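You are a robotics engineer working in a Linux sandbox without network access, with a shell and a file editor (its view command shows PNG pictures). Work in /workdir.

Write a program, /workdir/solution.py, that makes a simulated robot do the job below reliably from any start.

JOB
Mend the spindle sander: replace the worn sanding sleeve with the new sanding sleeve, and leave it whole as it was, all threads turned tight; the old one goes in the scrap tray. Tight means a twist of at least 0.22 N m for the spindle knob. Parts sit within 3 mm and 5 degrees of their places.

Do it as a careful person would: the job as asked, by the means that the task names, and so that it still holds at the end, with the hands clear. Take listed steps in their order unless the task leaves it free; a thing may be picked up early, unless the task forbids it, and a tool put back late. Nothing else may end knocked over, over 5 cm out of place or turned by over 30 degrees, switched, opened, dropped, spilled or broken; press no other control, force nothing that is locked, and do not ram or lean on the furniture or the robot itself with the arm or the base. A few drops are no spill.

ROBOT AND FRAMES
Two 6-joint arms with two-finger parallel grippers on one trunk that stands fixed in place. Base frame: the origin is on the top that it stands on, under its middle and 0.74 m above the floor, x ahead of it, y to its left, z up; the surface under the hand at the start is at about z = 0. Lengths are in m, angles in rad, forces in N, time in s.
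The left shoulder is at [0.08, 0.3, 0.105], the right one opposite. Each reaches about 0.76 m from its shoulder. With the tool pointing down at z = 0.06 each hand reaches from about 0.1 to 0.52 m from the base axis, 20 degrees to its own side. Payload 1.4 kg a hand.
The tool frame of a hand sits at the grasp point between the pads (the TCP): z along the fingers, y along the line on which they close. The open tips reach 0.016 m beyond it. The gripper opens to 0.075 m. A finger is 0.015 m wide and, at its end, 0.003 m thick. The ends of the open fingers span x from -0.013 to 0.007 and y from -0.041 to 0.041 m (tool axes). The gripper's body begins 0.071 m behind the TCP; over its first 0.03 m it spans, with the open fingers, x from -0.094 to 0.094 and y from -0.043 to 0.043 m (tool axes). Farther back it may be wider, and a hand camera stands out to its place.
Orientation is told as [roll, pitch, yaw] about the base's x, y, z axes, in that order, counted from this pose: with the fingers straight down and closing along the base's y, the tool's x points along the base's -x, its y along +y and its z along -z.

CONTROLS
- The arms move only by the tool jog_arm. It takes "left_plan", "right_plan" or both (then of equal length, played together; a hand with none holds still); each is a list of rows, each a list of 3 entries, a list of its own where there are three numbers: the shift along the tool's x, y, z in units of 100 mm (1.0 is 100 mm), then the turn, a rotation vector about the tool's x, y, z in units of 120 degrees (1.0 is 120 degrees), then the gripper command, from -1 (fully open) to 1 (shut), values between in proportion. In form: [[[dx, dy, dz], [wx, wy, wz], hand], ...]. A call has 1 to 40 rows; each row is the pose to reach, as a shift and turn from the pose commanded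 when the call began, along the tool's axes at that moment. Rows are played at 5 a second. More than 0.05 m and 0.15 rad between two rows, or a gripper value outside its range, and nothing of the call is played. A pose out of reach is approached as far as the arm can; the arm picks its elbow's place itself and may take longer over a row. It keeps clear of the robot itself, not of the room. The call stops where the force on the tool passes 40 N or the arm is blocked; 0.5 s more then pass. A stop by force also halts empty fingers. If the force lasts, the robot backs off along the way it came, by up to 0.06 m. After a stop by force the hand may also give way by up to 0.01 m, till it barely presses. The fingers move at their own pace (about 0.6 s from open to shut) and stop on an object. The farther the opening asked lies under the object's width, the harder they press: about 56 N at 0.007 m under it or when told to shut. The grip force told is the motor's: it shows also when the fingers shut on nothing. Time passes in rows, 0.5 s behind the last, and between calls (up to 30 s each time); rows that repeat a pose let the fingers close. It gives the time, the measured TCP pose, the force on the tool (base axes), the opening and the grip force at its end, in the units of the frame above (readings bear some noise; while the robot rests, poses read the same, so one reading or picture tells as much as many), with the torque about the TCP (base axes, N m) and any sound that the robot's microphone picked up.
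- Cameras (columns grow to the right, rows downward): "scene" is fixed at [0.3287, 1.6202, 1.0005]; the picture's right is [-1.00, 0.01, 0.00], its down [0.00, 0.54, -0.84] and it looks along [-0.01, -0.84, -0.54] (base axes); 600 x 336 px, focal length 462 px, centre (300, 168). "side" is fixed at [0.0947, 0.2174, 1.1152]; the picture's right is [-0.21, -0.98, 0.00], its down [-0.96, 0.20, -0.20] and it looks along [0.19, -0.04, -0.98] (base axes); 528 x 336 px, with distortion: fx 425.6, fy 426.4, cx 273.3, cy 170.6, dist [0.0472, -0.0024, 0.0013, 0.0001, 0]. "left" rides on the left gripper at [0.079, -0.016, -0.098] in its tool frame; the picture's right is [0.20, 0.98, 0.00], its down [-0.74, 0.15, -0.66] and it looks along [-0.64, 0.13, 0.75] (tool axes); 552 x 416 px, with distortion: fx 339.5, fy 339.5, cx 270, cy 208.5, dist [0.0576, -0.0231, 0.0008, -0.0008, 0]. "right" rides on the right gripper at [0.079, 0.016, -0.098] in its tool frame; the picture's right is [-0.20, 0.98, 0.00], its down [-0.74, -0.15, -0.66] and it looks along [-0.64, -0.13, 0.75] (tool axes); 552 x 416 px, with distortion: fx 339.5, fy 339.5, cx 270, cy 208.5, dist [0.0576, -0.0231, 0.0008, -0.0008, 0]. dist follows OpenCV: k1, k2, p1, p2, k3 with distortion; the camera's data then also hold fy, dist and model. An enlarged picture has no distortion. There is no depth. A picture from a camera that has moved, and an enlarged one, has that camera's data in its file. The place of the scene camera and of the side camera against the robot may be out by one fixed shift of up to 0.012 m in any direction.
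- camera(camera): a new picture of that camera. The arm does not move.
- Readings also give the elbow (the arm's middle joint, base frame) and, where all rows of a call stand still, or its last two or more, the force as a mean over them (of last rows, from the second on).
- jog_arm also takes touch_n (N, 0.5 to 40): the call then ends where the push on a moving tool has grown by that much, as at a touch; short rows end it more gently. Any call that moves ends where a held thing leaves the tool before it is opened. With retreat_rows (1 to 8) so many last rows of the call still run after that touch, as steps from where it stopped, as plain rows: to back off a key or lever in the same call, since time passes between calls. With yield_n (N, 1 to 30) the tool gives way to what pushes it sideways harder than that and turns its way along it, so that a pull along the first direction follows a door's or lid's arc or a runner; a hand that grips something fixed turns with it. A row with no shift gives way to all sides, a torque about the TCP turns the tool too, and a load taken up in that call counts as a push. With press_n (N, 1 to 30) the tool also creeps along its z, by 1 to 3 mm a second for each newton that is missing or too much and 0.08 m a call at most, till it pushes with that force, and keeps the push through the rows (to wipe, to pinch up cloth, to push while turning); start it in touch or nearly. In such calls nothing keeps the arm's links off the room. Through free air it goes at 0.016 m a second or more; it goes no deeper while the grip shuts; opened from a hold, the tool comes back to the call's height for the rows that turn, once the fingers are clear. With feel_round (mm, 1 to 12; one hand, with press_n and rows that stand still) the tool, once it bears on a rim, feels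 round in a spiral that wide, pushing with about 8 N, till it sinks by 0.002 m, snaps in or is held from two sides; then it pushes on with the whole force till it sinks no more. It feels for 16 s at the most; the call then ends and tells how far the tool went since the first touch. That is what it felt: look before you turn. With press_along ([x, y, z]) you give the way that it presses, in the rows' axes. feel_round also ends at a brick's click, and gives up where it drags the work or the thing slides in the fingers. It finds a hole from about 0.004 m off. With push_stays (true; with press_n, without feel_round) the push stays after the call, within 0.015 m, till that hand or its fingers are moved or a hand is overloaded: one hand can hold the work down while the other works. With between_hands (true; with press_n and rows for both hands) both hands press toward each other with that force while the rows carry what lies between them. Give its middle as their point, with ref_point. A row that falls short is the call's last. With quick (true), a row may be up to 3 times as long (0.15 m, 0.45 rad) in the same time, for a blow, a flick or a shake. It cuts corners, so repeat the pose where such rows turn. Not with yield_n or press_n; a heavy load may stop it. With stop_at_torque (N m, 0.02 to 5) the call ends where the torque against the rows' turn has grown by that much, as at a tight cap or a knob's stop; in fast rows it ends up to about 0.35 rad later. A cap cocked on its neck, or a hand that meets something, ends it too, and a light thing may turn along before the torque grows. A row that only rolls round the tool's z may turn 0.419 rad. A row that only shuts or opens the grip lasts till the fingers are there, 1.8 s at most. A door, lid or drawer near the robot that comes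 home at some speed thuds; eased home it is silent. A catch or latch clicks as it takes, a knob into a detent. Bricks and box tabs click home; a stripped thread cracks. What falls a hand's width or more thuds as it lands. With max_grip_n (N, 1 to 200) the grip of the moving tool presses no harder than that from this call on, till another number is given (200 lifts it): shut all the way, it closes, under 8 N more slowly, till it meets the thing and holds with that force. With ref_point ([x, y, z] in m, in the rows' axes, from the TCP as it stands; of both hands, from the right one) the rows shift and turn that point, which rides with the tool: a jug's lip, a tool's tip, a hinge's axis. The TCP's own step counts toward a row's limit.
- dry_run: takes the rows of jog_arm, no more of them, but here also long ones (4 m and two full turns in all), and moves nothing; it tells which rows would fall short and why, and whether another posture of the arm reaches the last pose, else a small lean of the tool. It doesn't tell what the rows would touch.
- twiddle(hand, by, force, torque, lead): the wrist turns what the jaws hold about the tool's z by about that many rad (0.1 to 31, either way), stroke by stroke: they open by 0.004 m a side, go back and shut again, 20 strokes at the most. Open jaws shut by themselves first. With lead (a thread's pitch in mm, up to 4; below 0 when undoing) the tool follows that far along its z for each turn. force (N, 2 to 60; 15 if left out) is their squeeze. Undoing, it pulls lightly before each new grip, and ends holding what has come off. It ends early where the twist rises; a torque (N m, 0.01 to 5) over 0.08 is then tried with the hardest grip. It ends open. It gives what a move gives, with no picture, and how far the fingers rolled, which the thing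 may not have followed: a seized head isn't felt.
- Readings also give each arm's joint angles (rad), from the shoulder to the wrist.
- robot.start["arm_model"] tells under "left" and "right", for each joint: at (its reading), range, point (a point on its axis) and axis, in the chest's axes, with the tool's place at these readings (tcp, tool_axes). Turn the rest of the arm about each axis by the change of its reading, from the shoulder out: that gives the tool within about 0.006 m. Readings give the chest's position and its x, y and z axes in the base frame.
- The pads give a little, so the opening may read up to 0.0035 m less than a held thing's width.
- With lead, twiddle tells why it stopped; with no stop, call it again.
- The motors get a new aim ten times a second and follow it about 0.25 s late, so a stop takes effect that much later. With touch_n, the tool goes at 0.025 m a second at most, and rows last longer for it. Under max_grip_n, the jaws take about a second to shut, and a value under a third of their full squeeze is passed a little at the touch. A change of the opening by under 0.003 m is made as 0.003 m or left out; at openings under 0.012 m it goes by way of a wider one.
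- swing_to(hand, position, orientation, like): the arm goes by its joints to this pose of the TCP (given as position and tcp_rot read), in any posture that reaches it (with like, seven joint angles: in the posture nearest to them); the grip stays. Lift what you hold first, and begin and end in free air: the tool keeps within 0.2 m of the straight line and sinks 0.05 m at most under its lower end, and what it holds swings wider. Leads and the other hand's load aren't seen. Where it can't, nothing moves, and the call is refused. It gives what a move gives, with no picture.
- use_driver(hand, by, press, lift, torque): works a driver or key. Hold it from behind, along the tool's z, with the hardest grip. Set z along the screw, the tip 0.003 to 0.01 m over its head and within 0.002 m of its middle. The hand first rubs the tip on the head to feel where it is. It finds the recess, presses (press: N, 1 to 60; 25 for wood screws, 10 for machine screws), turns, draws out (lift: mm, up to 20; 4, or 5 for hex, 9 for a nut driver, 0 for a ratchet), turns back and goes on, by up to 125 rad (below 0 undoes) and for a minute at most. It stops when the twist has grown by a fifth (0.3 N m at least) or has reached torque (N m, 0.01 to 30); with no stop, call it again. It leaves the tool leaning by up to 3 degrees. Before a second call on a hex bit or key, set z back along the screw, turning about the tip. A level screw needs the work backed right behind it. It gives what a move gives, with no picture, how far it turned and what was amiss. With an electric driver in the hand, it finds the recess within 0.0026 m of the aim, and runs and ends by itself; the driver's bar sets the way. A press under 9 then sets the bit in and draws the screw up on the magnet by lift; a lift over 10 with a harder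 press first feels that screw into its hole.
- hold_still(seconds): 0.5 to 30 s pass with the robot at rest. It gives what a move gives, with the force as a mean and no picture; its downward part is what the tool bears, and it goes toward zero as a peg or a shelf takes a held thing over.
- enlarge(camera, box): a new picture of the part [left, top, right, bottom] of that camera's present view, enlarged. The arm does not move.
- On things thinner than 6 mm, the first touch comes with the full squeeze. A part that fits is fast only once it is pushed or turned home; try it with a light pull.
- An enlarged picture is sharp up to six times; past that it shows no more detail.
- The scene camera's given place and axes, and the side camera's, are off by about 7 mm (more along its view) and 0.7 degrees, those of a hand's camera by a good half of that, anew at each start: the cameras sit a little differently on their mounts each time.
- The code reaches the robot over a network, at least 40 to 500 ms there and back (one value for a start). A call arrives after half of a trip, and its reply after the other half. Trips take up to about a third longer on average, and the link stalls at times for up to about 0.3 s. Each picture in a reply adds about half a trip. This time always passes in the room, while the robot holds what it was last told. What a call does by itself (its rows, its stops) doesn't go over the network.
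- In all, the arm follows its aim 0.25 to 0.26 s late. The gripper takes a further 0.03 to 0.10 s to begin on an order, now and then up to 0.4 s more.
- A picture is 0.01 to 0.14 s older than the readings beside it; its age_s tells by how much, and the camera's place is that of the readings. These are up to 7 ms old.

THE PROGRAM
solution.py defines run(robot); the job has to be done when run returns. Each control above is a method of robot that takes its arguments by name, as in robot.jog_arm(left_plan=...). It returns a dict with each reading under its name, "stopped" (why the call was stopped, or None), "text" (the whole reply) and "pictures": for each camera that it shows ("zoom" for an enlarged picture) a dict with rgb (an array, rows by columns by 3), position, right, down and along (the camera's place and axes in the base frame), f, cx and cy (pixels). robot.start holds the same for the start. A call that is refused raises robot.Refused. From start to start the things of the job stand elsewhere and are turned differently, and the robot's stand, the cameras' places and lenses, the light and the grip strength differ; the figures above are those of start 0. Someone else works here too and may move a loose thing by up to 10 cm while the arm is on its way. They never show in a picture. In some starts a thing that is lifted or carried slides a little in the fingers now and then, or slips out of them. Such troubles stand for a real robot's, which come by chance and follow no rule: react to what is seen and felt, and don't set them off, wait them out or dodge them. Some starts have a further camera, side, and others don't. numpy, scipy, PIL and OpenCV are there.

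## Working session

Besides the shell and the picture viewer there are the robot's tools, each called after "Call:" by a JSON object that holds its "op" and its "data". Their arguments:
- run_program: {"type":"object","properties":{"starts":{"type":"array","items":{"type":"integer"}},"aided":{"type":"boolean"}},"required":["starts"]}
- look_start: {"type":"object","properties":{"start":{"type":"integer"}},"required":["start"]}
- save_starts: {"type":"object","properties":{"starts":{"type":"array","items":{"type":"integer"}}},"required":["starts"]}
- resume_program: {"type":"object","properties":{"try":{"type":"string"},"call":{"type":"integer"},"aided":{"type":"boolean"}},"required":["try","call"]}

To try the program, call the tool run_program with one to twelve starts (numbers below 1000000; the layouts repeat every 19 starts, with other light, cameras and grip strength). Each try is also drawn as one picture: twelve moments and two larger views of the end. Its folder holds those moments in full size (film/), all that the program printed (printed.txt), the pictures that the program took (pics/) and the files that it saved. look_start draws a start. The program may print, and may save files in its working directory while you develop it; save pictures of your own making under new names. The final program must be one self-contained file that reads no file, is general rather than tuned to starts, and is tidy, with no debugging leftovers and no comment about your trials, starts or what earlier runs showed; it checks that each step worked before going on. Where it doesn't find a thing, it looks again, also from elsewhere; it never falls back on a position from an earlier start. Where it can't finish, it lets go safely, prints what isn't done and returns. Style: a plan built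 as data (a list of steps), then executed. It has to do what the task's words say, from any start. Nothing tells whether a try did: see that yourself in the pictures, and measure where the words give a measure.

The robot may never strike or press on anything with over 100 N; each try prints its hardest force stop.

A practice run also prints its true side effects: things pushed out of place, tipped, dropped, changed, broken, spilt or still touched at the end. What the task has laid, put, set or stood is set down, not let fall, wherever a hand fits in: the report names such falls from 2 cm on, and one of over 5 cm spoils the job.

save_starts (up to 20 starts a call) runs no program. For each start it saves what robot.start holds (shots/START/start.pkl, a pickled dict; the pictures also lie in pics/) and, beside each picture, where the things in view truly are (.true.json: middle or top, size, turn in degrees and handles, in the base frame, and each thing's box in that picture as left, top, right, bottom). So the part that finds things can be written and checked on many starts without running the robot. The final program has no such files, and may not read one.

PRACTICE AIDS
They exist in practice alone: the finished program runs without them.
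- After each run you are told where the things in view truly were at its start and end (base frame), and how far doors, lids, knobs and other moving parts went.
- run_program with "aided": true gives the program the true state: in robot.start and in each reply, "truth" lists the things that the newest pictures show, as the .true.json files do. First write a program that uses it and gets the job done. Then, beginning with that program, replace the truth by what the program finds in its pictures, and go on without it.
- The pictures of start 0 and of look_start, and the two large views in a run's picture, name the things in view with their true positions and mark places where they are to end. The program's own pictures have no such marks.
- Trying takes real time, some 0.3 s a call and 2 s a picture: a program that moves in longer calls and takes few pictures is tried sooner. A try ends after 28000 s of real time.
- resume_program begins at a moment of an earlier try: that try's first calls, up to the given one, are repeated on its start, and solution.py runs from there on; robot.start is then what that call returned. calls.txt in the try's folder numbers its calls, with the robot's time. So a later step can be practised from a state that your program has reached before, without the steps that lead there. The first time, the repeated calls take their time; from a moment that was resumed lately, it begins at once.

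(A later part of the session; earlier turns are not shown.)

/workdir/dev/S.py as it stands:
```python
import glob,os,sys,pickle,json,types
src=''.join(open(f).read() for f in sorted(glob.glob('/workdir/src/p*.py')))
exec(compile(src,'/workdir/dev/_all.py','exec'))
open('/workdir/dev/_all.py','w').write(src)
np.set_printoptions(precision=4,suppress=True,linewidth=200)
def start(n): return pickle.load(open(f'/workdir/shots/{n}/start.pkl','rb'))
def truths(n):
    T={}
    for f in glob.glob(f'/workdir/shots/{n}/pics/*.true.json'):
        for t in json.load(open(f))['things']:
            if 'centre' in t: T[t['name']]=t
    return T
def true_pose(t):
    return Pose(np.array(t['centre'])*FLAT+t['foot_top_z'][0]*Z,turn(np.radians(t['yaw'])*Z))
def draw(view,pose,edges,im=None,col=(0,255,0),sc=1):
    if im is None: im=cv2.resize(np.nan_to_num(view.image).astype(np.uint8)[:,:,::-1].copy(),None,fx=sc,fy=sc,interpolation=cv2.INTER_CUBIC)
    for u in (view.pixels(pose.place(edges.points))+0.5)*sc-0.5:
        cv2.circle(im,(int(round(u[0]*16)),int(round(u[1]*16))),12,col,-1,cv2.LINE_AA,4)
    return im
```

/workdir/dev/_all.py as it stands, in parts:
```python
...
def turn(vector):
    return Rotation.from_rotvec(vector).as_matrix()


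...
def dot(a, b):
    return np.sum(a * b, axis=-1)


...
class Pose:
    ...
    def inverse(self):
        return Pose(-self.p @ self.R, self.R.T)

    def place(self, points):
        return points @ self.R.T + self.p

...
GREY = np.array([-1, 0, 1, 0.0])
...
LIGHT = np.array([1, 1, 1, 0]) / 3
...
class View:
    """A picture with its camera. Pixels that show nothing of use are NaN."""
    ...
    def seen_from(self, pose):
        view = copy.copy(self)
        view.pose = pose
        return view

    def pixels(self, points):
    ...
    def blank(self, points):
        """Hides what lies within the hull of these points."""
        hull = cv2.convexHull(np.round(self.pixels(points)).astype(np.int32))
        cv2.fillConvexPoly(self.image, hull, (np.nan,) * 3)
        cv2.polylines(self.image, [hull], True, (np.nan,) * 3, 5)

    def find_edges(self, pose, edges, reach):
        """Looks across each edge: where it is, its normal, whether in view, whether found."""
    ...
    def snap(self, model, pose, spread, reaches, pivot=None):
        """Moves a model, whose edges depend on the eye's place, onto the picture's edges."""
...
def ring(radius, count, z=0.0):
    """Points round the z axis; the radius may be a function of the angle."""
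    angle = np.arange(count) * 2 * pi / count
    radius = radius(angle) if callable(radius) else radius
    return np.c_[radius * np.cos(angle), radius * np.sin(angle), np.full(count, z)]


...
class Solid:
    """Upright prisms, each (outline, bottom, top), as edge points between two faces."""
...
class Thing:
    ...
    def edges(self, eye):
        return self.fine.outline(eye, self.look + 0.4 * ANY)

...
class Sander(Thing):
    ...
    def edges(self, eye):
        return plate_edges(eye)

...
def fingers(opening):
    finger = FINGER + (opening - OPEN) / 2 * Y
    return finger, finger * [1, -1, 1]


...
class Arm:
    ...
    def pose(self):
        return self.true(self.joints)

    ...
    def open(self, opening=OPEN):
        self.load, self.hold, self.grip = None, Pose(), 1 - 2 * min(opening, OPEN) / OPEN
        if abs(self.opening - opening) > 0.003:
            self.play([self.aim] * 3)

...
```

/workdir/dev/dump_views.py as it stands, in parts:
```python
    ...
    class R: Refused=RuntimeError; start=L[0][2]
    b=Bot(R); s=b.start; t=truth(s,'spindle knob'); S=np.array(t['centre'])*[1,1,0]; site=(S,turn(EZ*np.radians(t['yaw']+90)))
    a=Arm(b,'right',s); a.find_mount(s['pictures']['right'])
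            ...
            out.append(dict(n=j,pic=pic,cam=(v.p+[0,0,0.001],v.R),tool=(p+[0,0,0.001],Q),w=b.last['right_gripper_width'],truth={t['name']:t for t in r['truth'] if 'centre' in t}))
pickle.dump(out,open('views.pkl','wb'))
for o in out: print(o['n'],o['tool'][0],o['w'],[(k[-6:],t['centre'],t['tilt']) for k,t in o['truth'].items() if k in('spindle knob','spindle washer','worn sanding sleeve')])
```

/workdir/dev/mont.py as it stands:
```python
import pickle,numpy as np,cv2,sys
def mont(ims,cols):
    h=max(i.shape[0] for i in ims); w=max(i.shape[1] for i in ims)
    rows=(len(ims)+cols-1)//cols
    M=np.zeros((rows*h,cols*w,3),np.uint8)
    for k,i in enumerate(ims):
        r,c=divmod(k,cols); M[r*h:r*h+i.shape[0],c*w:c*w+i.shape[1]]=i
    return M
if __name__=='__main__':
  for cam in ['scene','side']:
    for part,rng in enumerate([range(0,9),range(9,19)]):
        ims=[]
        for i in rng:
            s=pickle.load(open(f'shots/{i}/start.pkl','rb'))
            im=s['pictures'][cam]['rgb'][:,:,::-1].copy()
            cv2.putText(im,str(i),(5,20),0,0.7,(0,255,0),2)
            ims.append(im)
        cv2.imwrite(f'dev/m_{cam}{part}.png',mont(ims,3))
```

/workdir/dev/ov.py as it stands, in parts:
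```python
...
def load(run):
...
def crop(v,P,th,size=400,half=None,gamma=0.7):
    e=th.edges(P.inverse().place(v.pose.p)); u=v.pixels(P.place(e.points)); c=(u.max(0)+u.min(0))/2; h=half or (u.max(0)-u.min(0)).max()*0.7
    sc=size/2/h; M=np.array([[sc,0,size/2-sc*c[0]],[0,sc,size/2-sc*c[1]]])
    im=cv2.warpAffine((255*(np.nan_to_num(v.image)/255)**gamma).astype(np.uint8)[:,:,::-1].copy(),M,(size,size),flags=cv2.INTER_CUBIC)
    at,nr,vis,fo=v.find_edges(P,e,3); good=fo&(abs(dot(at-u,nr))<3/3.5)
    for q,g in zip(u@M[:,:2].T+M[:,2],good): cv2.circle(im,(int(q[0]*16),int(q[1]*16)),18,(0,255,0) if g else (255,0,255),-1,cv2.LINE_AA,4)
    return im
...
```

```bash
cd /workdir/dev; cat > fit_shape.py <<'E'
from S import *
from scipy.optimize import least_squares
from ov import crop
from mont import mont
V=pickle.load(open('views.pkl','rb'))
def view(o):
    v=View(o['pic']).seen_from(Pose(*o['cam']))
    for f in fingers(o['w']): v.blank(Pose(*o['tool']).place(f))
    return v
def tp(t,h): return Pose(np.array(t['centre'])-h/2*Z,turn(np.radians(t['yaw'])*Z))
def make(kind,x):
    if kind=='knob':
        class K(Knob):
            def solid(s,count):
                star=ring(lambda a:x[0]+x[1]*np.cos(4*a)+x[5]*np.cos(8*a),max(count,16))
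                return Solid((star,x[2],x[3]),(ring(x[4],count*2//3),0,x[2]))
        return K('k',-LIGHT,((-9,9),(-9,9)))
    if kind=='sleeve':
        class K(Sleeve): radius,bore,height=x
        return K('k',-LIGHT,((-9,9),(-9,9)))
    if kind=='washer':
        class K(Washer): radius,bore,height=x
        return K('k',GREY,((-9,9),(-9,9)))
kind=sys.argv[1]
name,h,x0,ns={'knob':('spindle knob',0.028,[0.0172,0.0029,0.014,0.0265,0.009,0],[3,5,7,11,34,64,124,154,165,170,172,175,366,368,373,377,381,390,400,441,465,572]),
 'sleeve':('worn sanding sleeve',0.051,[0.022,0.0192,0.051],range(214,302)),'washer':('spindle washer',0.004,[0.0235,0.0046,0.004],list(range(178,196))+list(range(302,364)))}[kind]
O=[o for o in V if o['n'] in ns and name in o['truth']]; VS=[view(o) for o in O]; x=np.array(x0)
def cost(x,ret=False):
    th=make(kind,x); c=0; out=[]
    for o,v in zip(O,VS):
        P=tp(o['truth'][name],h); f=v.snap(th.edges,P,[0.0007,0.0007,0.0004,0.01,0.01,0.05],(5,3))
        e=th.edges(f.pose.inverse().place(v.pose.p)); at,nr,vis,fo=v.find_edges(f.pose,e,3); d=dot(at-v.pixels(f.pose.place(e.points)),nr)
        c+=np.sum(fo/(1+(d/0.7)**2))/vis.sum(); out.append((f,P))
    return out if ret else -c/len(O)
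best=cost(x); print(x,best)
for st in (0.0008,0.0004,0.0002,0.0001):
    for rep in range(2):
      for i in range(len(x)):
        for s in(1,-1):
            while True:
                y=x.copy(); y[i]+=s*st*(2 if (kind=='knob' and i in(2,3,4)) else 1); c=cost(y)
                if c<best: best,x=c,y
                else: break
    print(x*1e3,best,flush=True)
th=make(kind,x); ims=[]
for o,v,(f,P) in zip(O,VS,cost(x,True)):
    print(o['n'],round(f.share,2),(f.pose.p-P.p)*1e3)
    im=crop(v,f.pose,th,360); cv2.putText(im,f"{o['n']} {f.share:.2f}",(3,14),0,0.5,(0,255,255),1); ims.append(im)
cv2.imwrite(f'v_{kind}.png',mont(ims[::max(1,len(ims)//10)][:10],5))
E
export OPENBLAS_NUM_THREADS=1; (python fit_shape.py knob > k.txt & (python fit_shape.py sleeve > s.txt; python fit_shape.py washer > w.txt); wait); cat k.txt; head -14 s.txt; head -30 w.txt
```

```text
[0.0172 0.0029 0.014  0.0265 0.009  0.    ] -0.4172408709681427
[16.4  2.9 15.6 26.5  9.   0. ] -0.6835353215720243
[16.4  3.3 16.4 26.5  9.   0. ] -0.7378677882682037
[16.4  3.1 16.  26.5  9.   0. ] -0.7512338663234346
[16.5  3.2 16.4 26.5  9.   0. ] -0.7714492054336419
3 1.0 [-0.5666 -0.5944 -0.2051]
5 0.8 [-0.2569 -0.6767 -0.0396]
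7 0.7 [-0.6798  0.0244 -0.0805]
11 0.89 [-0.6718 -0.4869  0.0197]
34 0.84 [-0.4614  0.7934 -0.0436]
64 0.89 [-0.457   0.8091 -0.1086]
124 0.85 [-0.4634  0.8899 -0.2387]
154 0.93 [-0.1543  0.8513  0.045 ]
165 0.82 [-0.336  -0.8164 -0.0861]
170 0.79 [-0.9744 -0.9235 -0.3624]
172 0.76 [-0.3017 -0.5525 -0.1839]
175 0.76 [-0.175  -0.5467 -0.0749]
368 0.78 [-0.2103 -0.4903 -0.0766]
373 0.73 [-0.1936 -0.1385 -0.0374]
381 0.56 [ 0.2997 -0.4949 -0.1828]
390 0.59 [-0.0716 -0.9949 -0.0132]
400 0.59 [ 0.3196 -0.932  -0.2626]
441 0.71 [ 0.4133 -0.8329 -0.3001]
465 0.72 [ 0.4627 -0.8554 -0.1637]
572 0.81 [-0.0616 -0.3452  0.0267]
[0.022  0.0192 0.051 ] -0.5204777938643247
[22.  19.2 50.2] -0.5403705391613051
[22.  19.2 50.2] -0.5403705391613051
[21.8 19.2 50.2] -0.5506220922903385
[22.  19.3 50.3] -0.5565228711907722
215 0.66 [ 0.0658 -0.1388  0.4076]
219 0.71 [ 0.0341 -0.2112  0.7897]
224 0.84 [-0.4661  0.0675 -0.0476]
227 0.76 [ 0.2632 -0.5222  0.3746]
229 0.69 [-0.1529  0.105  -0.0679]
231 0.57 [ 0.3041 -0.227   0.155 ]
233 0.58 [-0.0849 -0.3752 -0.3548]
235 0.53 [ 0.1937 -0.3512 -0.041 ]
237 0.56 [ 0.377  -0.1074  0.0239]
[0.0235 0.0046 0.004 ] -0.6302535167155269
[23.5  4.6  4. ] -0.6302535167155269
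[23.5  4.6  4. ] -0.6302535167155269
[23.3  4.4  4.2] -0.6884564226886766
[23.4  4.4  4.2] -0.693560480677371
179 0.61 [-0.2834 -0.2056 -0.0032]
183 0.64 [-0.3092 -0.2163 -0.0807]
189 0.53 [-0.0271 -0.6036 -0.1417]
192 0.79 [ 0.0521 -0.5385 -0.1035]
194 0.76 [-0.3431  0.1838  0.0121]
302 0.87 [-0.3561  0.0576 -0.0602]
305 0.89 [ 1.6269  1.0008 -0.223 ]
310 0.94 [ 1.7012  1.1044 -0.3115]
312 0.97 [ 1.7755  0.8679 -0.1641]
318 0.75 [ 0.1338 -0.6859 -0.1996]
323 0.72 [-0.4242  0.3296  0.0562]
327 0.76 [ 0.1355 -0.1751 -0.0945]
329 0.77 [-0.5278 -0.2105 -0.1791]
333 0.79 [-0.2132  0.297  -0.0604]
337 0.73 [-0.3204 -0.1594 -0.1469]
339 0.79 [ 0.089  -0.3118 -0.103 ]
343 0.72 [ 0.3271 -0.4827 -0.005 ]
347 0.76 [-0.5687 -0.6833 -0.2734]
349 0.79 [-0.3984 -0.1953 -0.1712]
353 0.79 [-0.4282  0.1229 -0.1405]
357 0.72 [ 0.1848 -0.2894 -0.0535]
359 0.63 [-0.2353 -0.4437 -0.1242]
361 0.46 [-0.5516 -0.649  -0.1869]
363 0.58 [-0.6882 -0.589  -0.1273]
```

View /workdir/dev/v_knob.png

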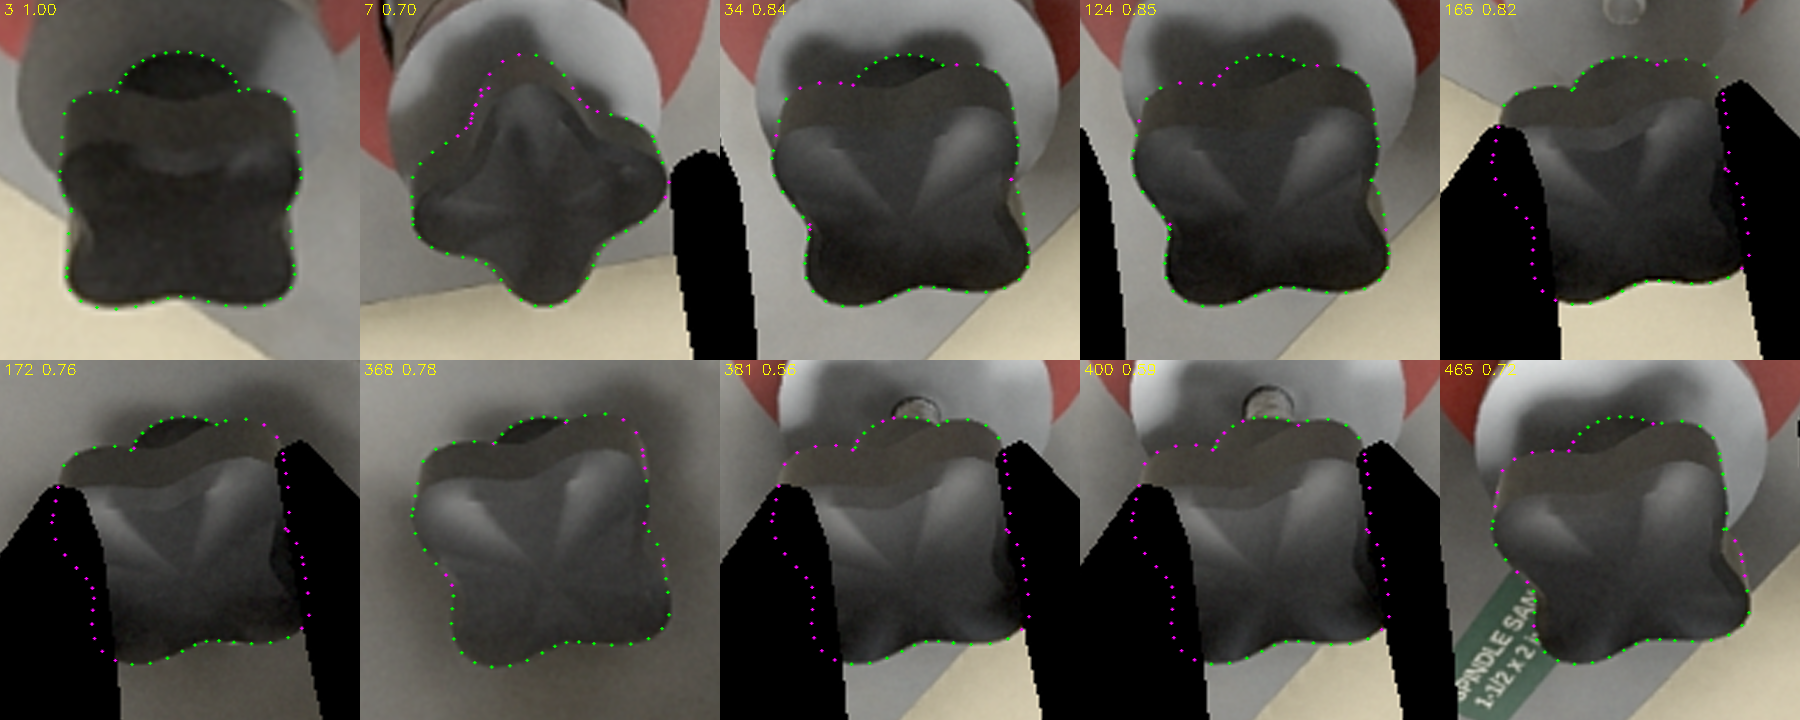

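View /workdir/dev/v_washer.png

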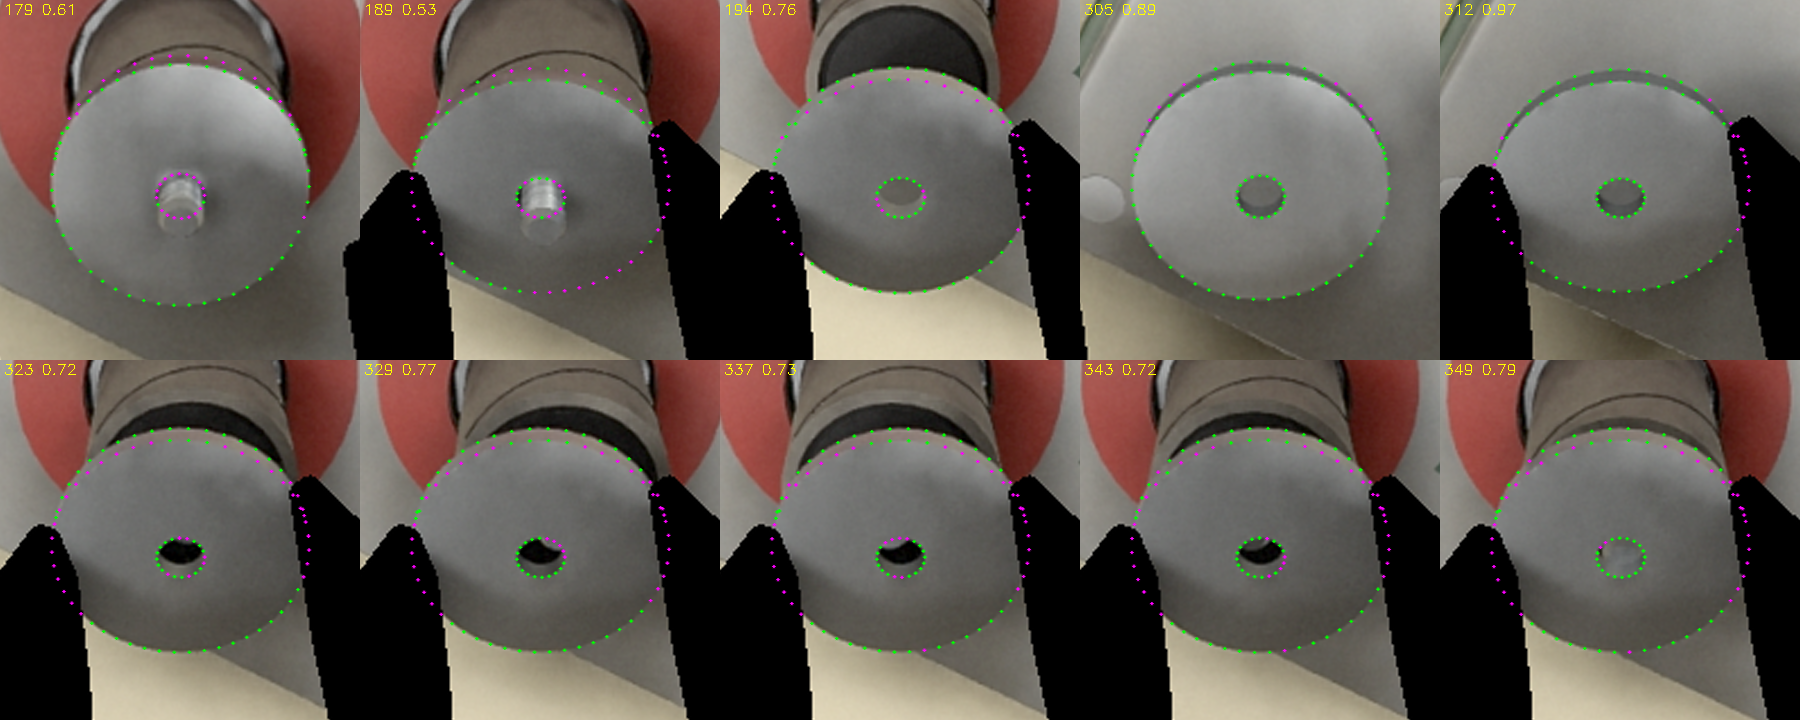

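View /workdir/dev/v_sleeve.png

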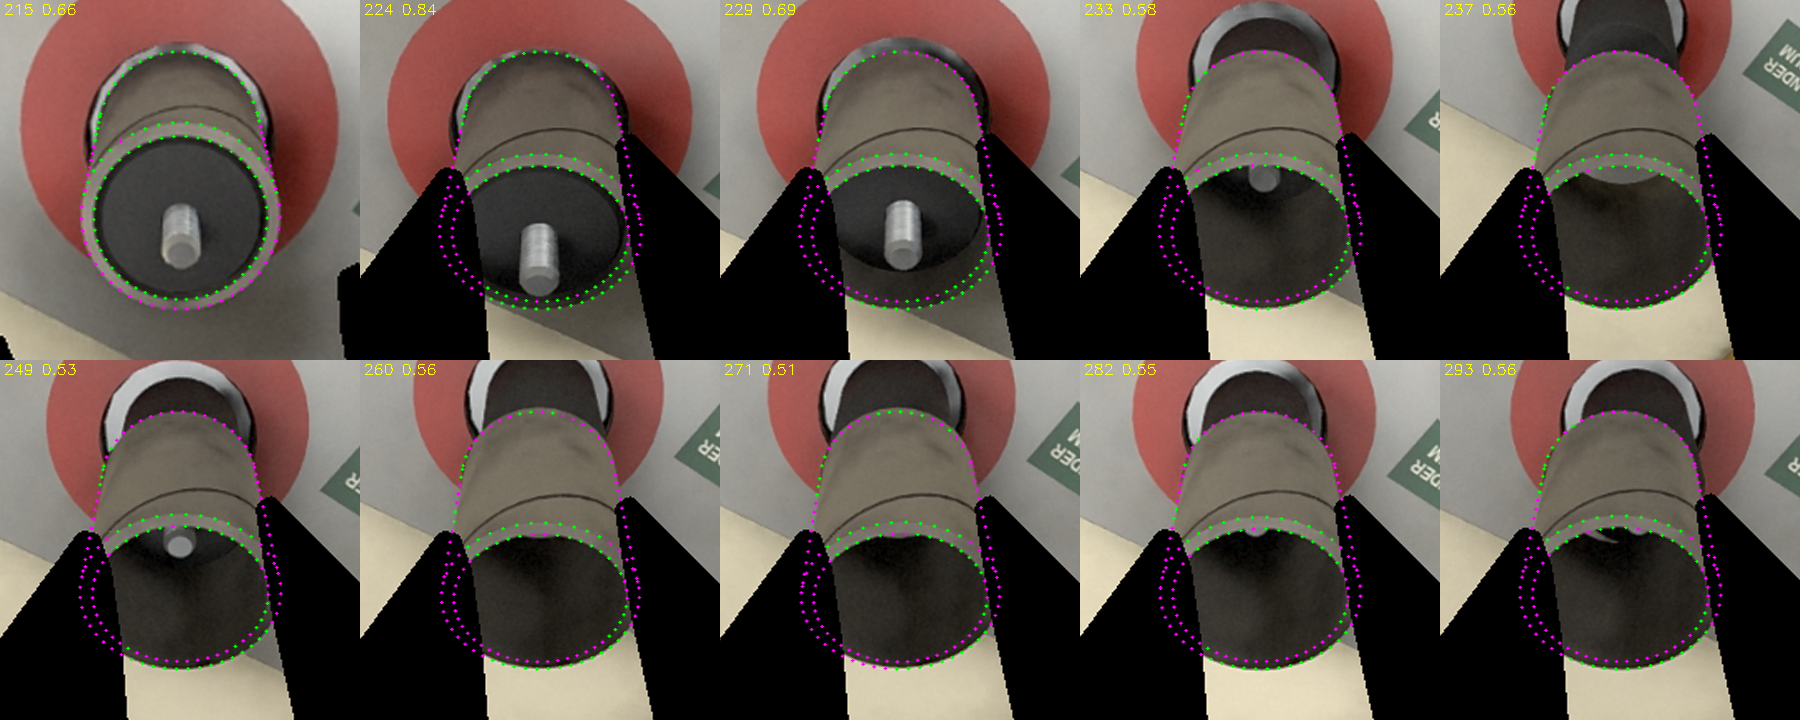

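```bash
cd /workdir; ls; ls src dev runs; cat mk.sh; wc -l src/*; cat src/p1_geometry.py src/p2_vision.py
```

```text
dev
mk.sh
pics
runs
shots
solution.py
src
start0
dev:
S.py
_all.py
ba.pkl
ba.py
ba2.pkl
ba2.py
ba3.pkl
ba3.py
cal.py
cmd.py_
cmdtrack.py
colstat.py
db.py
dump_views.py
e1.py
e10.py
e11.py
e12.py
e2.py
e3.py
e4.py
e5.py
e6.py
e7.py
e8.py
e9.py
ed.py
fing.pkl
fing.py
fing2.py
fit_shape.py
harness.py
k.txt
kin.py
lay.py
lib0.py
lib1.py
lib2.py
lm.py
m_scene0.png
m_scene1.png
m_side0.png
m_side1.png
mont.py
ov.py
rect.py
s.txt
t.py
t2.txt
t_aim.py
t_hand.py
t_search.py
t_tray.py
t_zoom.py
v.png
v_knob.png
v_sleeve.png
v_washer.png
views.pkl
vis.py
w.txt

runs:
002_start8
003_start8
004_start6
004_start7
004_start8
007_start8
008_start8
009_start8
010_start8
011_start8
012_start8
013_start8
014_start8
015_start8
016_start8
017_start2
018_start1
019_start1

src:
p1_geometry.py
p2_vision.py
p3_things.py
p4_arm.py
p5_job.py
p6_plan.py
#!/bin/bash
# usage: mk.sh [final | REPLAY UPTO]
cd /workdir
if [ "$1" = final ]; then cat src/p*.py > solution.py; exit; fi
cat src/p*.py dev/harness.py > solution.py
if [ -n "$1" ]; then echo "REPLAY, UPTO = '$1', $2" >> solution.py; else echo "REPLAY, UPTO = None, 0" >> solution.py; fi
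echo "NOSIDE, VERBOSE = ${NOSIDE:-False}, ${VERBOSE:-False}" >> solution.py
  110 src/p1_geometry.py
  198 src/p2_vision.py
  173 src/p3_things.py
  263 src/p4_arm.py
  392 src/p5_job.py
   25 src/p6_plan.py
 1161 total
"""Mend the spindle sander: swap the worn sanding sleeve for the new one.

The fixed cameras give the rough layout. The sander's plate, seen by the hand cameras, is the
reference for all fine work, and it is also the place where parts are parked and handed over.
"""
import copy
from collections import namedtuple
from itertools import islice, product

import cv2
import numpy as np
from numpy import pi
from numpy.linalg import norm
from scipy.optimize import lsq_linear
from scipy.spatial.transform import Rotation

# ------------------------------------------------------------------------------ geometry

X, Y, Z = np.eye(3)
FLAT = X + Y
DOWN = np.diag([-1.0, 1.0, -1.0])


def turn(vector):
    return Rotation.from_rotvec(vector).as_matrix()


def turn_of(matrix):
    return Rotation.from_matrix(matrix).as_rotvec()


def squared_up(matrix):
    u, _, v = np.linalg.svd(matrix)
    return u @ v


def unit(vectors):
    return vectors / (norm(vectors, axis=-1, keepdims=True) + 1e-12)


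def dot(a, b):
    return np.sum(a * b, axis=-1)


def wrap(angle, period=2 * pi):
    return (angle + period / 2) % period - period / 2


def bearing(vector):
    return np.arctan2(vector[1], vector[0])


def heading(angle):
    return np.array([np.cos(angle), np.sin(angle), 0])


def apart(a, b):
    """Distance as seen from above."""
    return norm((a - b) * FLAT, axis=-1)


def tool_axes(yaw, tilt=0.0):
    """Fingers down, turned by yaw, with their tips swung forward by tilt."""
    return turn(yaw * Z) @ turn(-tilt * Y) @ DOWN


class Pose:
    def __init__(self, p=(0, 0, 0), R=np.eye(3)):
        self.p, self.R = np.array(p, float), R

    def __matmul__(self, other):
        return Pose(self.place(other.p), self.R @ other.R)

    def __add__(self, shift):
        return Pose(self.p + shift, self.R)

    def inverse(self):
        return Pose(-self.p @ self.R, self.R.T)

    def place(self, points):
        return points @ self.R.T + self.p

    def turned(self, vector, pivot):
        R = turn(vector)
        return Pose(pivot + R @ (self.p - pivot), R @ self.R)

    def nudged(self, change, pivot=None):
        return self.turned(change[3:], self.p if pivot is None else pivot) + change[:3]

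    def change_to(self, other):
        return np.r_[other.p - self.p, turn_of(other.R @ self.R.T)]

    def at_height(self, z):
        return Pose(self.p * FLAT + z * Z, self.R)

    def upright(self):
        return Pose(self.p, turn(bearing(self.R[:, 0]) * Z))


def robust_fit(misses, x, spread, noise, outlier=1):
    """A few Gauss-Newton steps that keep x near its spread and ignore misses of many times the noise."""
    for _ in range(3):
        r = misses(x)
        J = np.stack([(misses(x + 1e-4 * step) - r) / 1e-4 for step in np.diag(spread)], 1)
        weight = 1 / (1 + (r / noise / outlier) ** 2) ** 2 / noise ** 2
        normal = J.T @ (J * weight[:, None]) + np.eye(len(x))
        x = x - spread * np.linalg.solve(normal, J.T @ (weight * r) + x / spread)
    return x


# ------------------------------------------------------------------------------ pictures

# How an edge shows: weights of red, green and blue (inside less outside), and of any change.
RED = np.array([1, -1, 0, 0.0])
YELLOW = np.array([0.5, 0.5, -1, 0])
GREY = np.array([-1, 0, 1, 0.0])
GREEN = np.array([-1, 0.5, 0, 0])
LIGHT = np.array([1, 1, 1, 0]) / 3
ANY = np.array([0, 0, 0, 0.58])

Edges = namedtuple("Edges", "points along outward look")
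Fit = namedtuple("Fit", "pose count share")


def joined(groups):
    return Edges(*map(np.concatenate, zip(*groups)))


def chosen(edges, which):
    return Edges(*(column[which] for column in edges))


def best_fit(fits):
    return max(fits, key=lambda fit: fit.share, default=Fit(None, 0, 0))


def contrast(change, look):
    return dot(change, look[..., :3]) + look[..., 3] * norm(change, axis=-1)


class View:
    """A picture with its camera. Pixels that show nothing of use are NaN."""

    def __init__(self, picture):
        self.image = picture["rgb"].astype(np.float32)
        axes = np.c_[picture["right"], picture["down"], picture["along"]]
        self.pose = Pose(picture["position"], squared_up(axes))
        self.focal = np.array([picture["f"], picture.get("fy", picture["f"])])
        self.centre = np.array([picture["cx"], picture["cy"]]) - 0.5
        self.distortion = np.array(picture.get("dist", np.zeros(5)), float)
        self.size = np.array(self.image.shape[1::-1])

    def seen_from(self, pose):
        view = copy.copy(self)
        view.pose = pose
        return view

    def pixels(self, points):
        d = (points - self.pose.p) @ self.pose.R
        x, y = (np.clip(d[..., i] / np.maximum(d[..., 2], 1e-3), -1.6, 1.6) for i in (0, 1))
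        k1, k2, p1, p2, k3 = self.distortion
        r = np.minimum(x * x + y * y, 1.5)
        u = x * k + 2 * p1 * x * y + p2 * (r + 2 * x * x)
        v = y * k + 2 * p2 * x * y + p1 * (r + 2 * y * y)
        return np.stack([u, v], -1) * self.focal + self.centre

    def colours(self, pixels):
        """Interpolated colours at a table (rows, columns, 2) of pixels."""
        return cv2.remap(self.image, pixels.astype(np.float32), None, cv2.INTER_LINEAR,
                         borderMode=cv2.BORDER_CONSTANT, borderValue=(np.nan,) * 3)

    def tones(self, points):
        """Logarithms of the colours at any number of points, which exposure only shifts."""
        pixels = self.pixels(points).reshape(-1, 2)
        table = np.resize(pixels, (len(pixels) // 1000 + 1, 1000, 2))
        colours = self.colours(table).reshape(-1, 3)[:len(pixels)]
        return np.log(colours + 8).reshape(points.shape)

    def blank(self, points):
        """Hides what lies within the hull of these points."""
        hull = cv2.convexHull(np.round(self.pixels(points)).astype(np.int32))
        cv2.fillConvexPoly(self.image, hull, (np.nan,) * 3)
        cv2.polylines(self.image, [hull], True, (np.nan,) * 3, 5)

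    def find_edges(self, pose, edges, reach):
        """Looks across each edge: where it is, its normal, whether in view, whether found."""
        at = self.pixels(pose.place(edges.points))
        along = unit(self.pixels(pose.place(edges.points + 1e-4 * edges.along)) - at)
        normal = along[:, ::-1] * [-1, 1]
        outward = self.pixels(pose.place(edges.points + 1e-4 * edges.outward)) - at
        normal *= np.sign(dot(normal, outward))[:, None]
        offsets = np.arange(-reach - 2, reach + 2.01, 0.5)
        line = at[:, None] + offsets[:, None] * normal[:, None]
        profile = sum(self.colours(line + side * along[:, None]) for side in (-1, 0, 1)) / 3
        step = contrast(profile[:, :-4] - profile[:, 4:], edges.look[:, None])
        offsets, rows = offsets[2:-2], np.arange(len(at))
        visible = np.isfinite(step[:, len(offsets) // 2])
        step = np.nan_to_num(step)
        best = np.argmax((step * np.exp(-0.5 * (offsets / reach) ** 2))[:, 1:-1], 1) + 1
        for _ in range(2):
            best += (step[rows, best + 1] > step[rows, best]) * 1 - (step[rows, best - 1] > step[rows, best])
            best = np.clip(best, 1, len(offsets) - 2)
        before, peak, after = (step[rows, best + i] for i in (-1, 0, 1))
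        bend = np.minimum(before - 2 * peak + after, -1e-6)
        offset = offsets[best] + 0.25 * np.clip((before - after) / bend, -1, 1)
        found = visible & (peak > 4) & (peak >= before) & (peak >= after)
        return at + offset[:, None] * normal, normal, visible, found

    def snap(self, model, pose, spread, reaches, pivot=None):
        """Moves a model, whose edges depend on the eye's place, onto the picture's edges."""
        change = np.zeros(6)
        for reach in reaches:
            now = pose.nudged(change, pivot)
            edges = model(now.inverse().place(self.pose.p))
            at, normal, visible, found = self.find_edges(now, edges, reach)
            at, normal, points = at[found], normal[found], edges.points[found]

            def misses(x):
                return dot(self.pixels(pose.nudged(x, pivot).place(points)) - at, normal)

            change = robust_fit(misses, change, np.array(spread), reach / 3)
        count = int(np.sum(abs(misses(change)) < reaches[-1] / 3.5))
        return Fit(pose.nudged(change, pivot), count, count / max(visible.sum(), 0.6 * len(visible)))

    def outline_scores(self, solid, look, R, places, band):
        """How much the picture looks like the solid's outline, for each of many places."""
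        eyes = (self.pose.p - places) @ R
        place, edge = np.nonzero(solid.on_outline(eyes))
        sight = eyes[place] - solid.points[edge]
        across = unit(np.cross(solid.along[edge], sight))
        across *= np.sign(dot(across, solid.outward[edge]))[:, None]
        across *= np.maximum(band, 1.6 * norm(sight, axis=1) / self.focal[0])[:, None]
        inside, outside = (self.tones((solid.points[edge] + side * across) @ R.T + places[place])
                           for side in (-1, 1))
        step = contrast(inside - outside, look)
        total, seen, whole = (np.bincount(place, w, len(places)) for w in (
            np.clip(np.nan_to_num(step), -0.5, 1), np.isfinite(step), None))
        return total / np.maximum(seen, 0.7 * whole + 1e-9)


# ------------------------------------------------------------------------------ shapes

def ring(radius, count, z=0.0):
    """Points round the z axis; the radius may be a function of the angle."""
    angle = np.arange(count) * 2 * pi / count
    radius = radius(angle) if callable(radius) else radius
    return np.c_[radius * np.cos(angle), radius * np.sin(angle), np.full(count, z)]


def oblong(half, count):
    """A rectangle with rounded corners."""
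    return ring(lambda angle: norm([np.cos(angle) / half[0], np.sin(angle) / half[1]], 20, 0) ** -1, count)


def circle_edges(centre, radius, count, look):
    outward = ring(1.0, count)
    return Edges(centre + radius * outward, np.cross(Z, outward), outward, np.tile(look, (count, 1)))


def line_edges(a, b, outward, count, look):
    a, b = np.array(a), np.array(b)
    points = np.linspace(a, b, count + 2)[1:-1]
    return Edges(points, *(np.tile(v, (count, 1)) for v in (unit(b - a), outward, look)))


class Solid:
    """Upright prisms, each (outline, bottom, top), as edge points between two faces."""

    def __init__(self, *prisms):
        rows = []
        for outline, bottom, top in prisms:
            ahead = unit(np.roll(outline, -1, 0) - outline)
            behind = np.roll(ahead, 1, 0)
            along, up = unit(ahead + behind), np.tile(Z, (len(outline), 1))
            side = np.cross(along, Z)
            rows += [(outline + top * Z, along, side, up), (outline + bottom * Z, along, side, -up)]
            levels = int(np.clip((top - bottom) / np.median(norm(np.diff(outline, axis=0), axis=1)), 1, 12))
            for z in bottom + (np.arange(levels) + 0.5) / levels * (top - bottom):
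                rows.append((outline + z * Z, up, np.cross(ahead, Z), np.cross(behind, Z)))
        self.prisms = prisms
        self.points, self.along, *self.faces = map(np.concatenate, zip(*rows))
        self.outward = unit(sum(self.faces))

    def on_outline(self, eyes):
        first, second = (eyes @ face.T > dot(face, self.points) for face in self.faces)
        return first != second

    def contains(self, points):
        inside = np.zeros(points.shape[:-1], bool)
        angle = np.arctan2(points[..., 1], points[..., 0])
        for outline, bottom, top in self.prisms:
            radius = np.interp(angle, bearing(outline.T), norm(outline, axis=1), period=2 * pi)
            inside |= (apart(points, 0) < radius) & (bottom < points[..., 2]) & (points[..., 2] < top)
        return inside

    def outline(self, eye, look):
        """The edges that stand against the background."""
        edges = Edges(self.points, self.along, self.outward, np.tile(look, (len(self.points), 1)))
        edges = chosen(edges, self.on_outline(eye))
        sight = unit(eye - edges.points)
        across = unit(np.cross(edges.along, sight))
        across *= np.sign(dot(across, edges.outward))[:, None]
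        steps = np.linspace(-0.04, 0.04, 41)[:, None, None]
        covered = self.contains(edges.points + 0.0006 * across + steps * sight).any(0)
        return chosen(edges._replace(outward=across), ~covered)
```

```bash
cd /workdir; cat src/p3_things.py
```

```text
# ------------------------------------------------------------------------------ things

PLATE_TOP, PLATE_HALF = 0.014, (0.0659, 0.1359)
DRUM_TOP, ROD_TOP = 0.059, 0.073
TRAY_FLOOR, TRAY_RIM, TRAY_HALF = 0.004, 0.04, (0.0825, 0.0675)
PITCH = 0.00125


def plate_edges(eye):
    """The red ring, green label, screws and rim of the sander's plate, round the spindle's foot."""
    top = PLATE_TOP * Z
    label = np.array([[-0.038, 0.05, 0], [-0.012, 0.05, 0], [-0.012, 0.12, 0], [-0.038, 0.12, 0]]) + top
    groups = [circle_edges(top, 0.042, 72, RED)]
    groups += [line_edges(label[i], label[(i + 1) % 4], outward, count, GREEN)
               for i, (outward, count) in enumerate([(-Y, 6), (X, 14), (Y, 6), (-X, 14)])]
    groups += [circle_edges(top + [x, y, 0], 0.0048, 12, LIGHT)
               for x, y in product((-0.0541, 0.0541), (-0.1243, 0.1243))]
    for outward, along in ((X, Y), (-X, Y), (Y, X), (-Y, X)):
        out, length = (abs(axis[:2] @ PLATE_HALF) for axis in (outward, along))
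        rims = [(out, PLATE_TOP), (out + 0.0041, 0.0064), (out + 0.0041, 0.001)]
        out, z = max(rims, key=lambda rim: (rim[0] - eye @ outward) / (eye[2] - rim[1]))
        middle = out * outward + z * Z
        groups.append(line_edges(middle - length * along, middle + length * along, outward,
                                 round(length * 300), GREY))
    return joined(groups)


class Thing:
    """Something to find. Its frame lies in the middle of its foot, z up its axis.

    Its look tells how it stands out; its tint bounds the logarithms of red and blue over green.
    """
    step = 0.005            # of the search grid
    enough = 0.5            # the share of its edges that must show
    pose = None             # where it was last seen

    def __init__(self, name, look, tint):
        self.name, self.look, self.tint = name, look, tint
        self.rough, self.fine = self.solid(12), self.solid(48)

    def edges(self, eye):
        return self.fine.outline(eye, self.look + 0.4 * ANY)

    def rests(self):
        """The ways it can lie on a level top, with its middle over the origin."""
        return [Pose()]

    def tint_fits(self, view, pose):
        """Whether its colour, where that shows best, is the right one."""
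        edges = self.fine.outline(pose.inverse().place(view.pose.p), self.look)
        inside = [edges.points - depth * edges.outward for depth in (0.001, 0.003, 0.006)]
        tones = view.tones(pose.place(np.concatenate(inside)))
        tones = tones[np.isfinite(tones[:, 0])]
        if len(tones) < 20:
            return False
        red, green, blue = np.median(tones[np.argsort(-contrast(tones, self.look))[:len(tones) // 3]], axis=0)
        return all(low < more < high for more, (low, high) in zip((red - green, blue - green), self.tint))

    def fit(self, view, pose, spread):
        """Fits it to the picture; the spread tells how far each of its six freedoms may be out."""
        pixels = max(spread[:3]) * view.focal[0] / norm(pose.p - view.pose.p)
        reaches = [reach for reach in (20, 13, 8, 5) if reach < 2 * pixels] + [3, 3]
        fit = view.snap(self.edges, pose, spread, reaches)
        return fit if self.tint_fits(view, fit.pose) else fit._replace(share=0)

    def refine(self, view, pose):
        """Slides and turns it on its support till it fits."""
        return self.fit(view, pose, [self.step, self.step, 0.002, 0.01, 0.01, 0.15])

    def search(self, view, middle, half, level):
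        """The best fit anywhere in a square; level gives the height of the support at a place."""
        span = np.arange(-half, half + 1e-6, self.step)
        places = middle * FLAT + np.array(list(product(span, span, [0])))
        places[:, 2] = level(places)
        places = places[np.all(abs(view.pixels(places) - view.size / 2) < view.size * 0.6, axis=1)]
        guesses = []
        for rest in self.rests() * (len(places) > 0):
            scores = view.outline_scores(self.rough, self.look, rest.R, places + rest.p, 0.6 * self.step)
            for _ in range(3):
                best = places[np.argmax(scores)]
                guesses.append((scores.max(), rest + best))
                scores[apart(places, best) < 4 * self.step] = -1
        guesses.sort(key=lambda guess: -guess[0])
        return best_fit(self.refine(view, pose) for _, pose in guesses[:6])


class Sander(Thing):
    """Sought by the red ring on its plate."""
    enough = 0.4

    def solid(self, count):
        return Solid((ring(0.042, 2 * count), PLATE_TOP - 0.001, PLATE_TOP))

    def edges(self, eye):
        return plate_edges(eye)

    def refine(self, view, pose):
        plate = Solid((oblong(PLATE_HALF, 48), 0, PLATE_TOP))
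        yaw = max(np.arange(0, pi, 0.05),
                  key=lambda yaw: view.outline_scores(plate, GREY, turn(yaw * Z), pose.p[None], 0.008)[0])
        return best_fit(self.fit(view, Pose(pose.p, turn((yaw + end) * Z)), [0.02, 0.02, 0.01, 0.06, 0.06, 0.1])
                        for end in (0, pi))


class Tray(Thing):
    step, enough = 0.012, 0.35

    def solid(self, count):
        return Solid((oblong(TRAY_HALF, 2 * count), 0, TRAY_RIM))

    def rests(self):
        return [Pose(R=turn(yaw * Z)) for yaw in np.arange(0, pi, pi / 12)]


class Part(Thing):
    """A part of the spindle. Its foot meets the spindle at the height mouth and goes down to seat."""
    grip_yaws = np.arange(24) * pi / 12
    bite = 0.0              # how far beyond the TCP it is gripped

    def grip(self, height, tilt, yaw=0.0):
        """The tool's pose, in the part's frame, when it grips the part."""
        axes = tool_axes(yaw, tilt)
        return Pose(height * Z - self.bite * axes[:, 2], axes)


class Sleeve(Part):
    radius, bore, height = 0.022, 0.0196, 0.051
    mouth, seat = DRUM_TOP, 0.008
    width, force = 0.0416, 15
    holds = list(product((0.034, 0.052), (0, 0.2, 0.4, -0.3, 0.6, -0.5)))

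    def solid(self, count):
        return Solid((ring(self.radius, count), 0, self.height))

    def edges(self, eye):
        end = self.height * Z * (eye[2] > self.height / 2)
        rim = circle_edges(end, self.radius, 48, LIGHT)
        rim = chosen(rim, dot(rim.outward, eye - rim.points) > 0)
        opening = [rim, circle_edges(end, self.bore, 48, -LIGHT)] * (not 0 < eye[2] < self.height)
        return joined([super().edges(eye)] + opening)


class Washer(Part):
    radius, bore, height = 0.0235, 0.0046, 0.004
    mouth, seat = ROD_TOP, DRUM_TOP
    width, force, bite = 0.045, 20, 0.013
    holds = list(product([0.0], (0, 0.2, -0.2, 0.4)))
    step = 0.003

    def solid(self, count):
        return Solid((ring(self.radius, max(count, 20)), 0, self.height))

    def edges(self, eye):
        rim = circle_edges(self.height * Z, self.radius, 48, ANY)
        rim = chosen(rim, dot(rim.outward, eye - rim.points) > 0)
        return joined([self.fine.outline(eye, ANY), rim, circle_edges(self.height * Z, self.bore, 20, ANY)])


class Knob(Part):
    radius, hub, neck, height = 0.02, 0.009, 0.014, 0.028
    mouth, seat, tight = ROD_TOP, 0.07, 0.063
    width, force = 0.031, 30
    holds = list(product([0.022], (0, 0.2, 0.4, -0.3)))
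    grip_yaws = pi / 4 + np.arange(4) * pi / 2

    def solid(self, count):
        star = ring(lambda angle: 0.01775 + 0.00225 * np.cos(4 * angle), max(count, 16))
        return Solid((star, self.neck, self.height), (ring(self.hub, count * 2 // 3), 0, self.neck))

    def rests(self):
        return [Pose(R=turn(yaw * Z)) for yaw in np.arange(0, pi / 2, pi / 12)]
```

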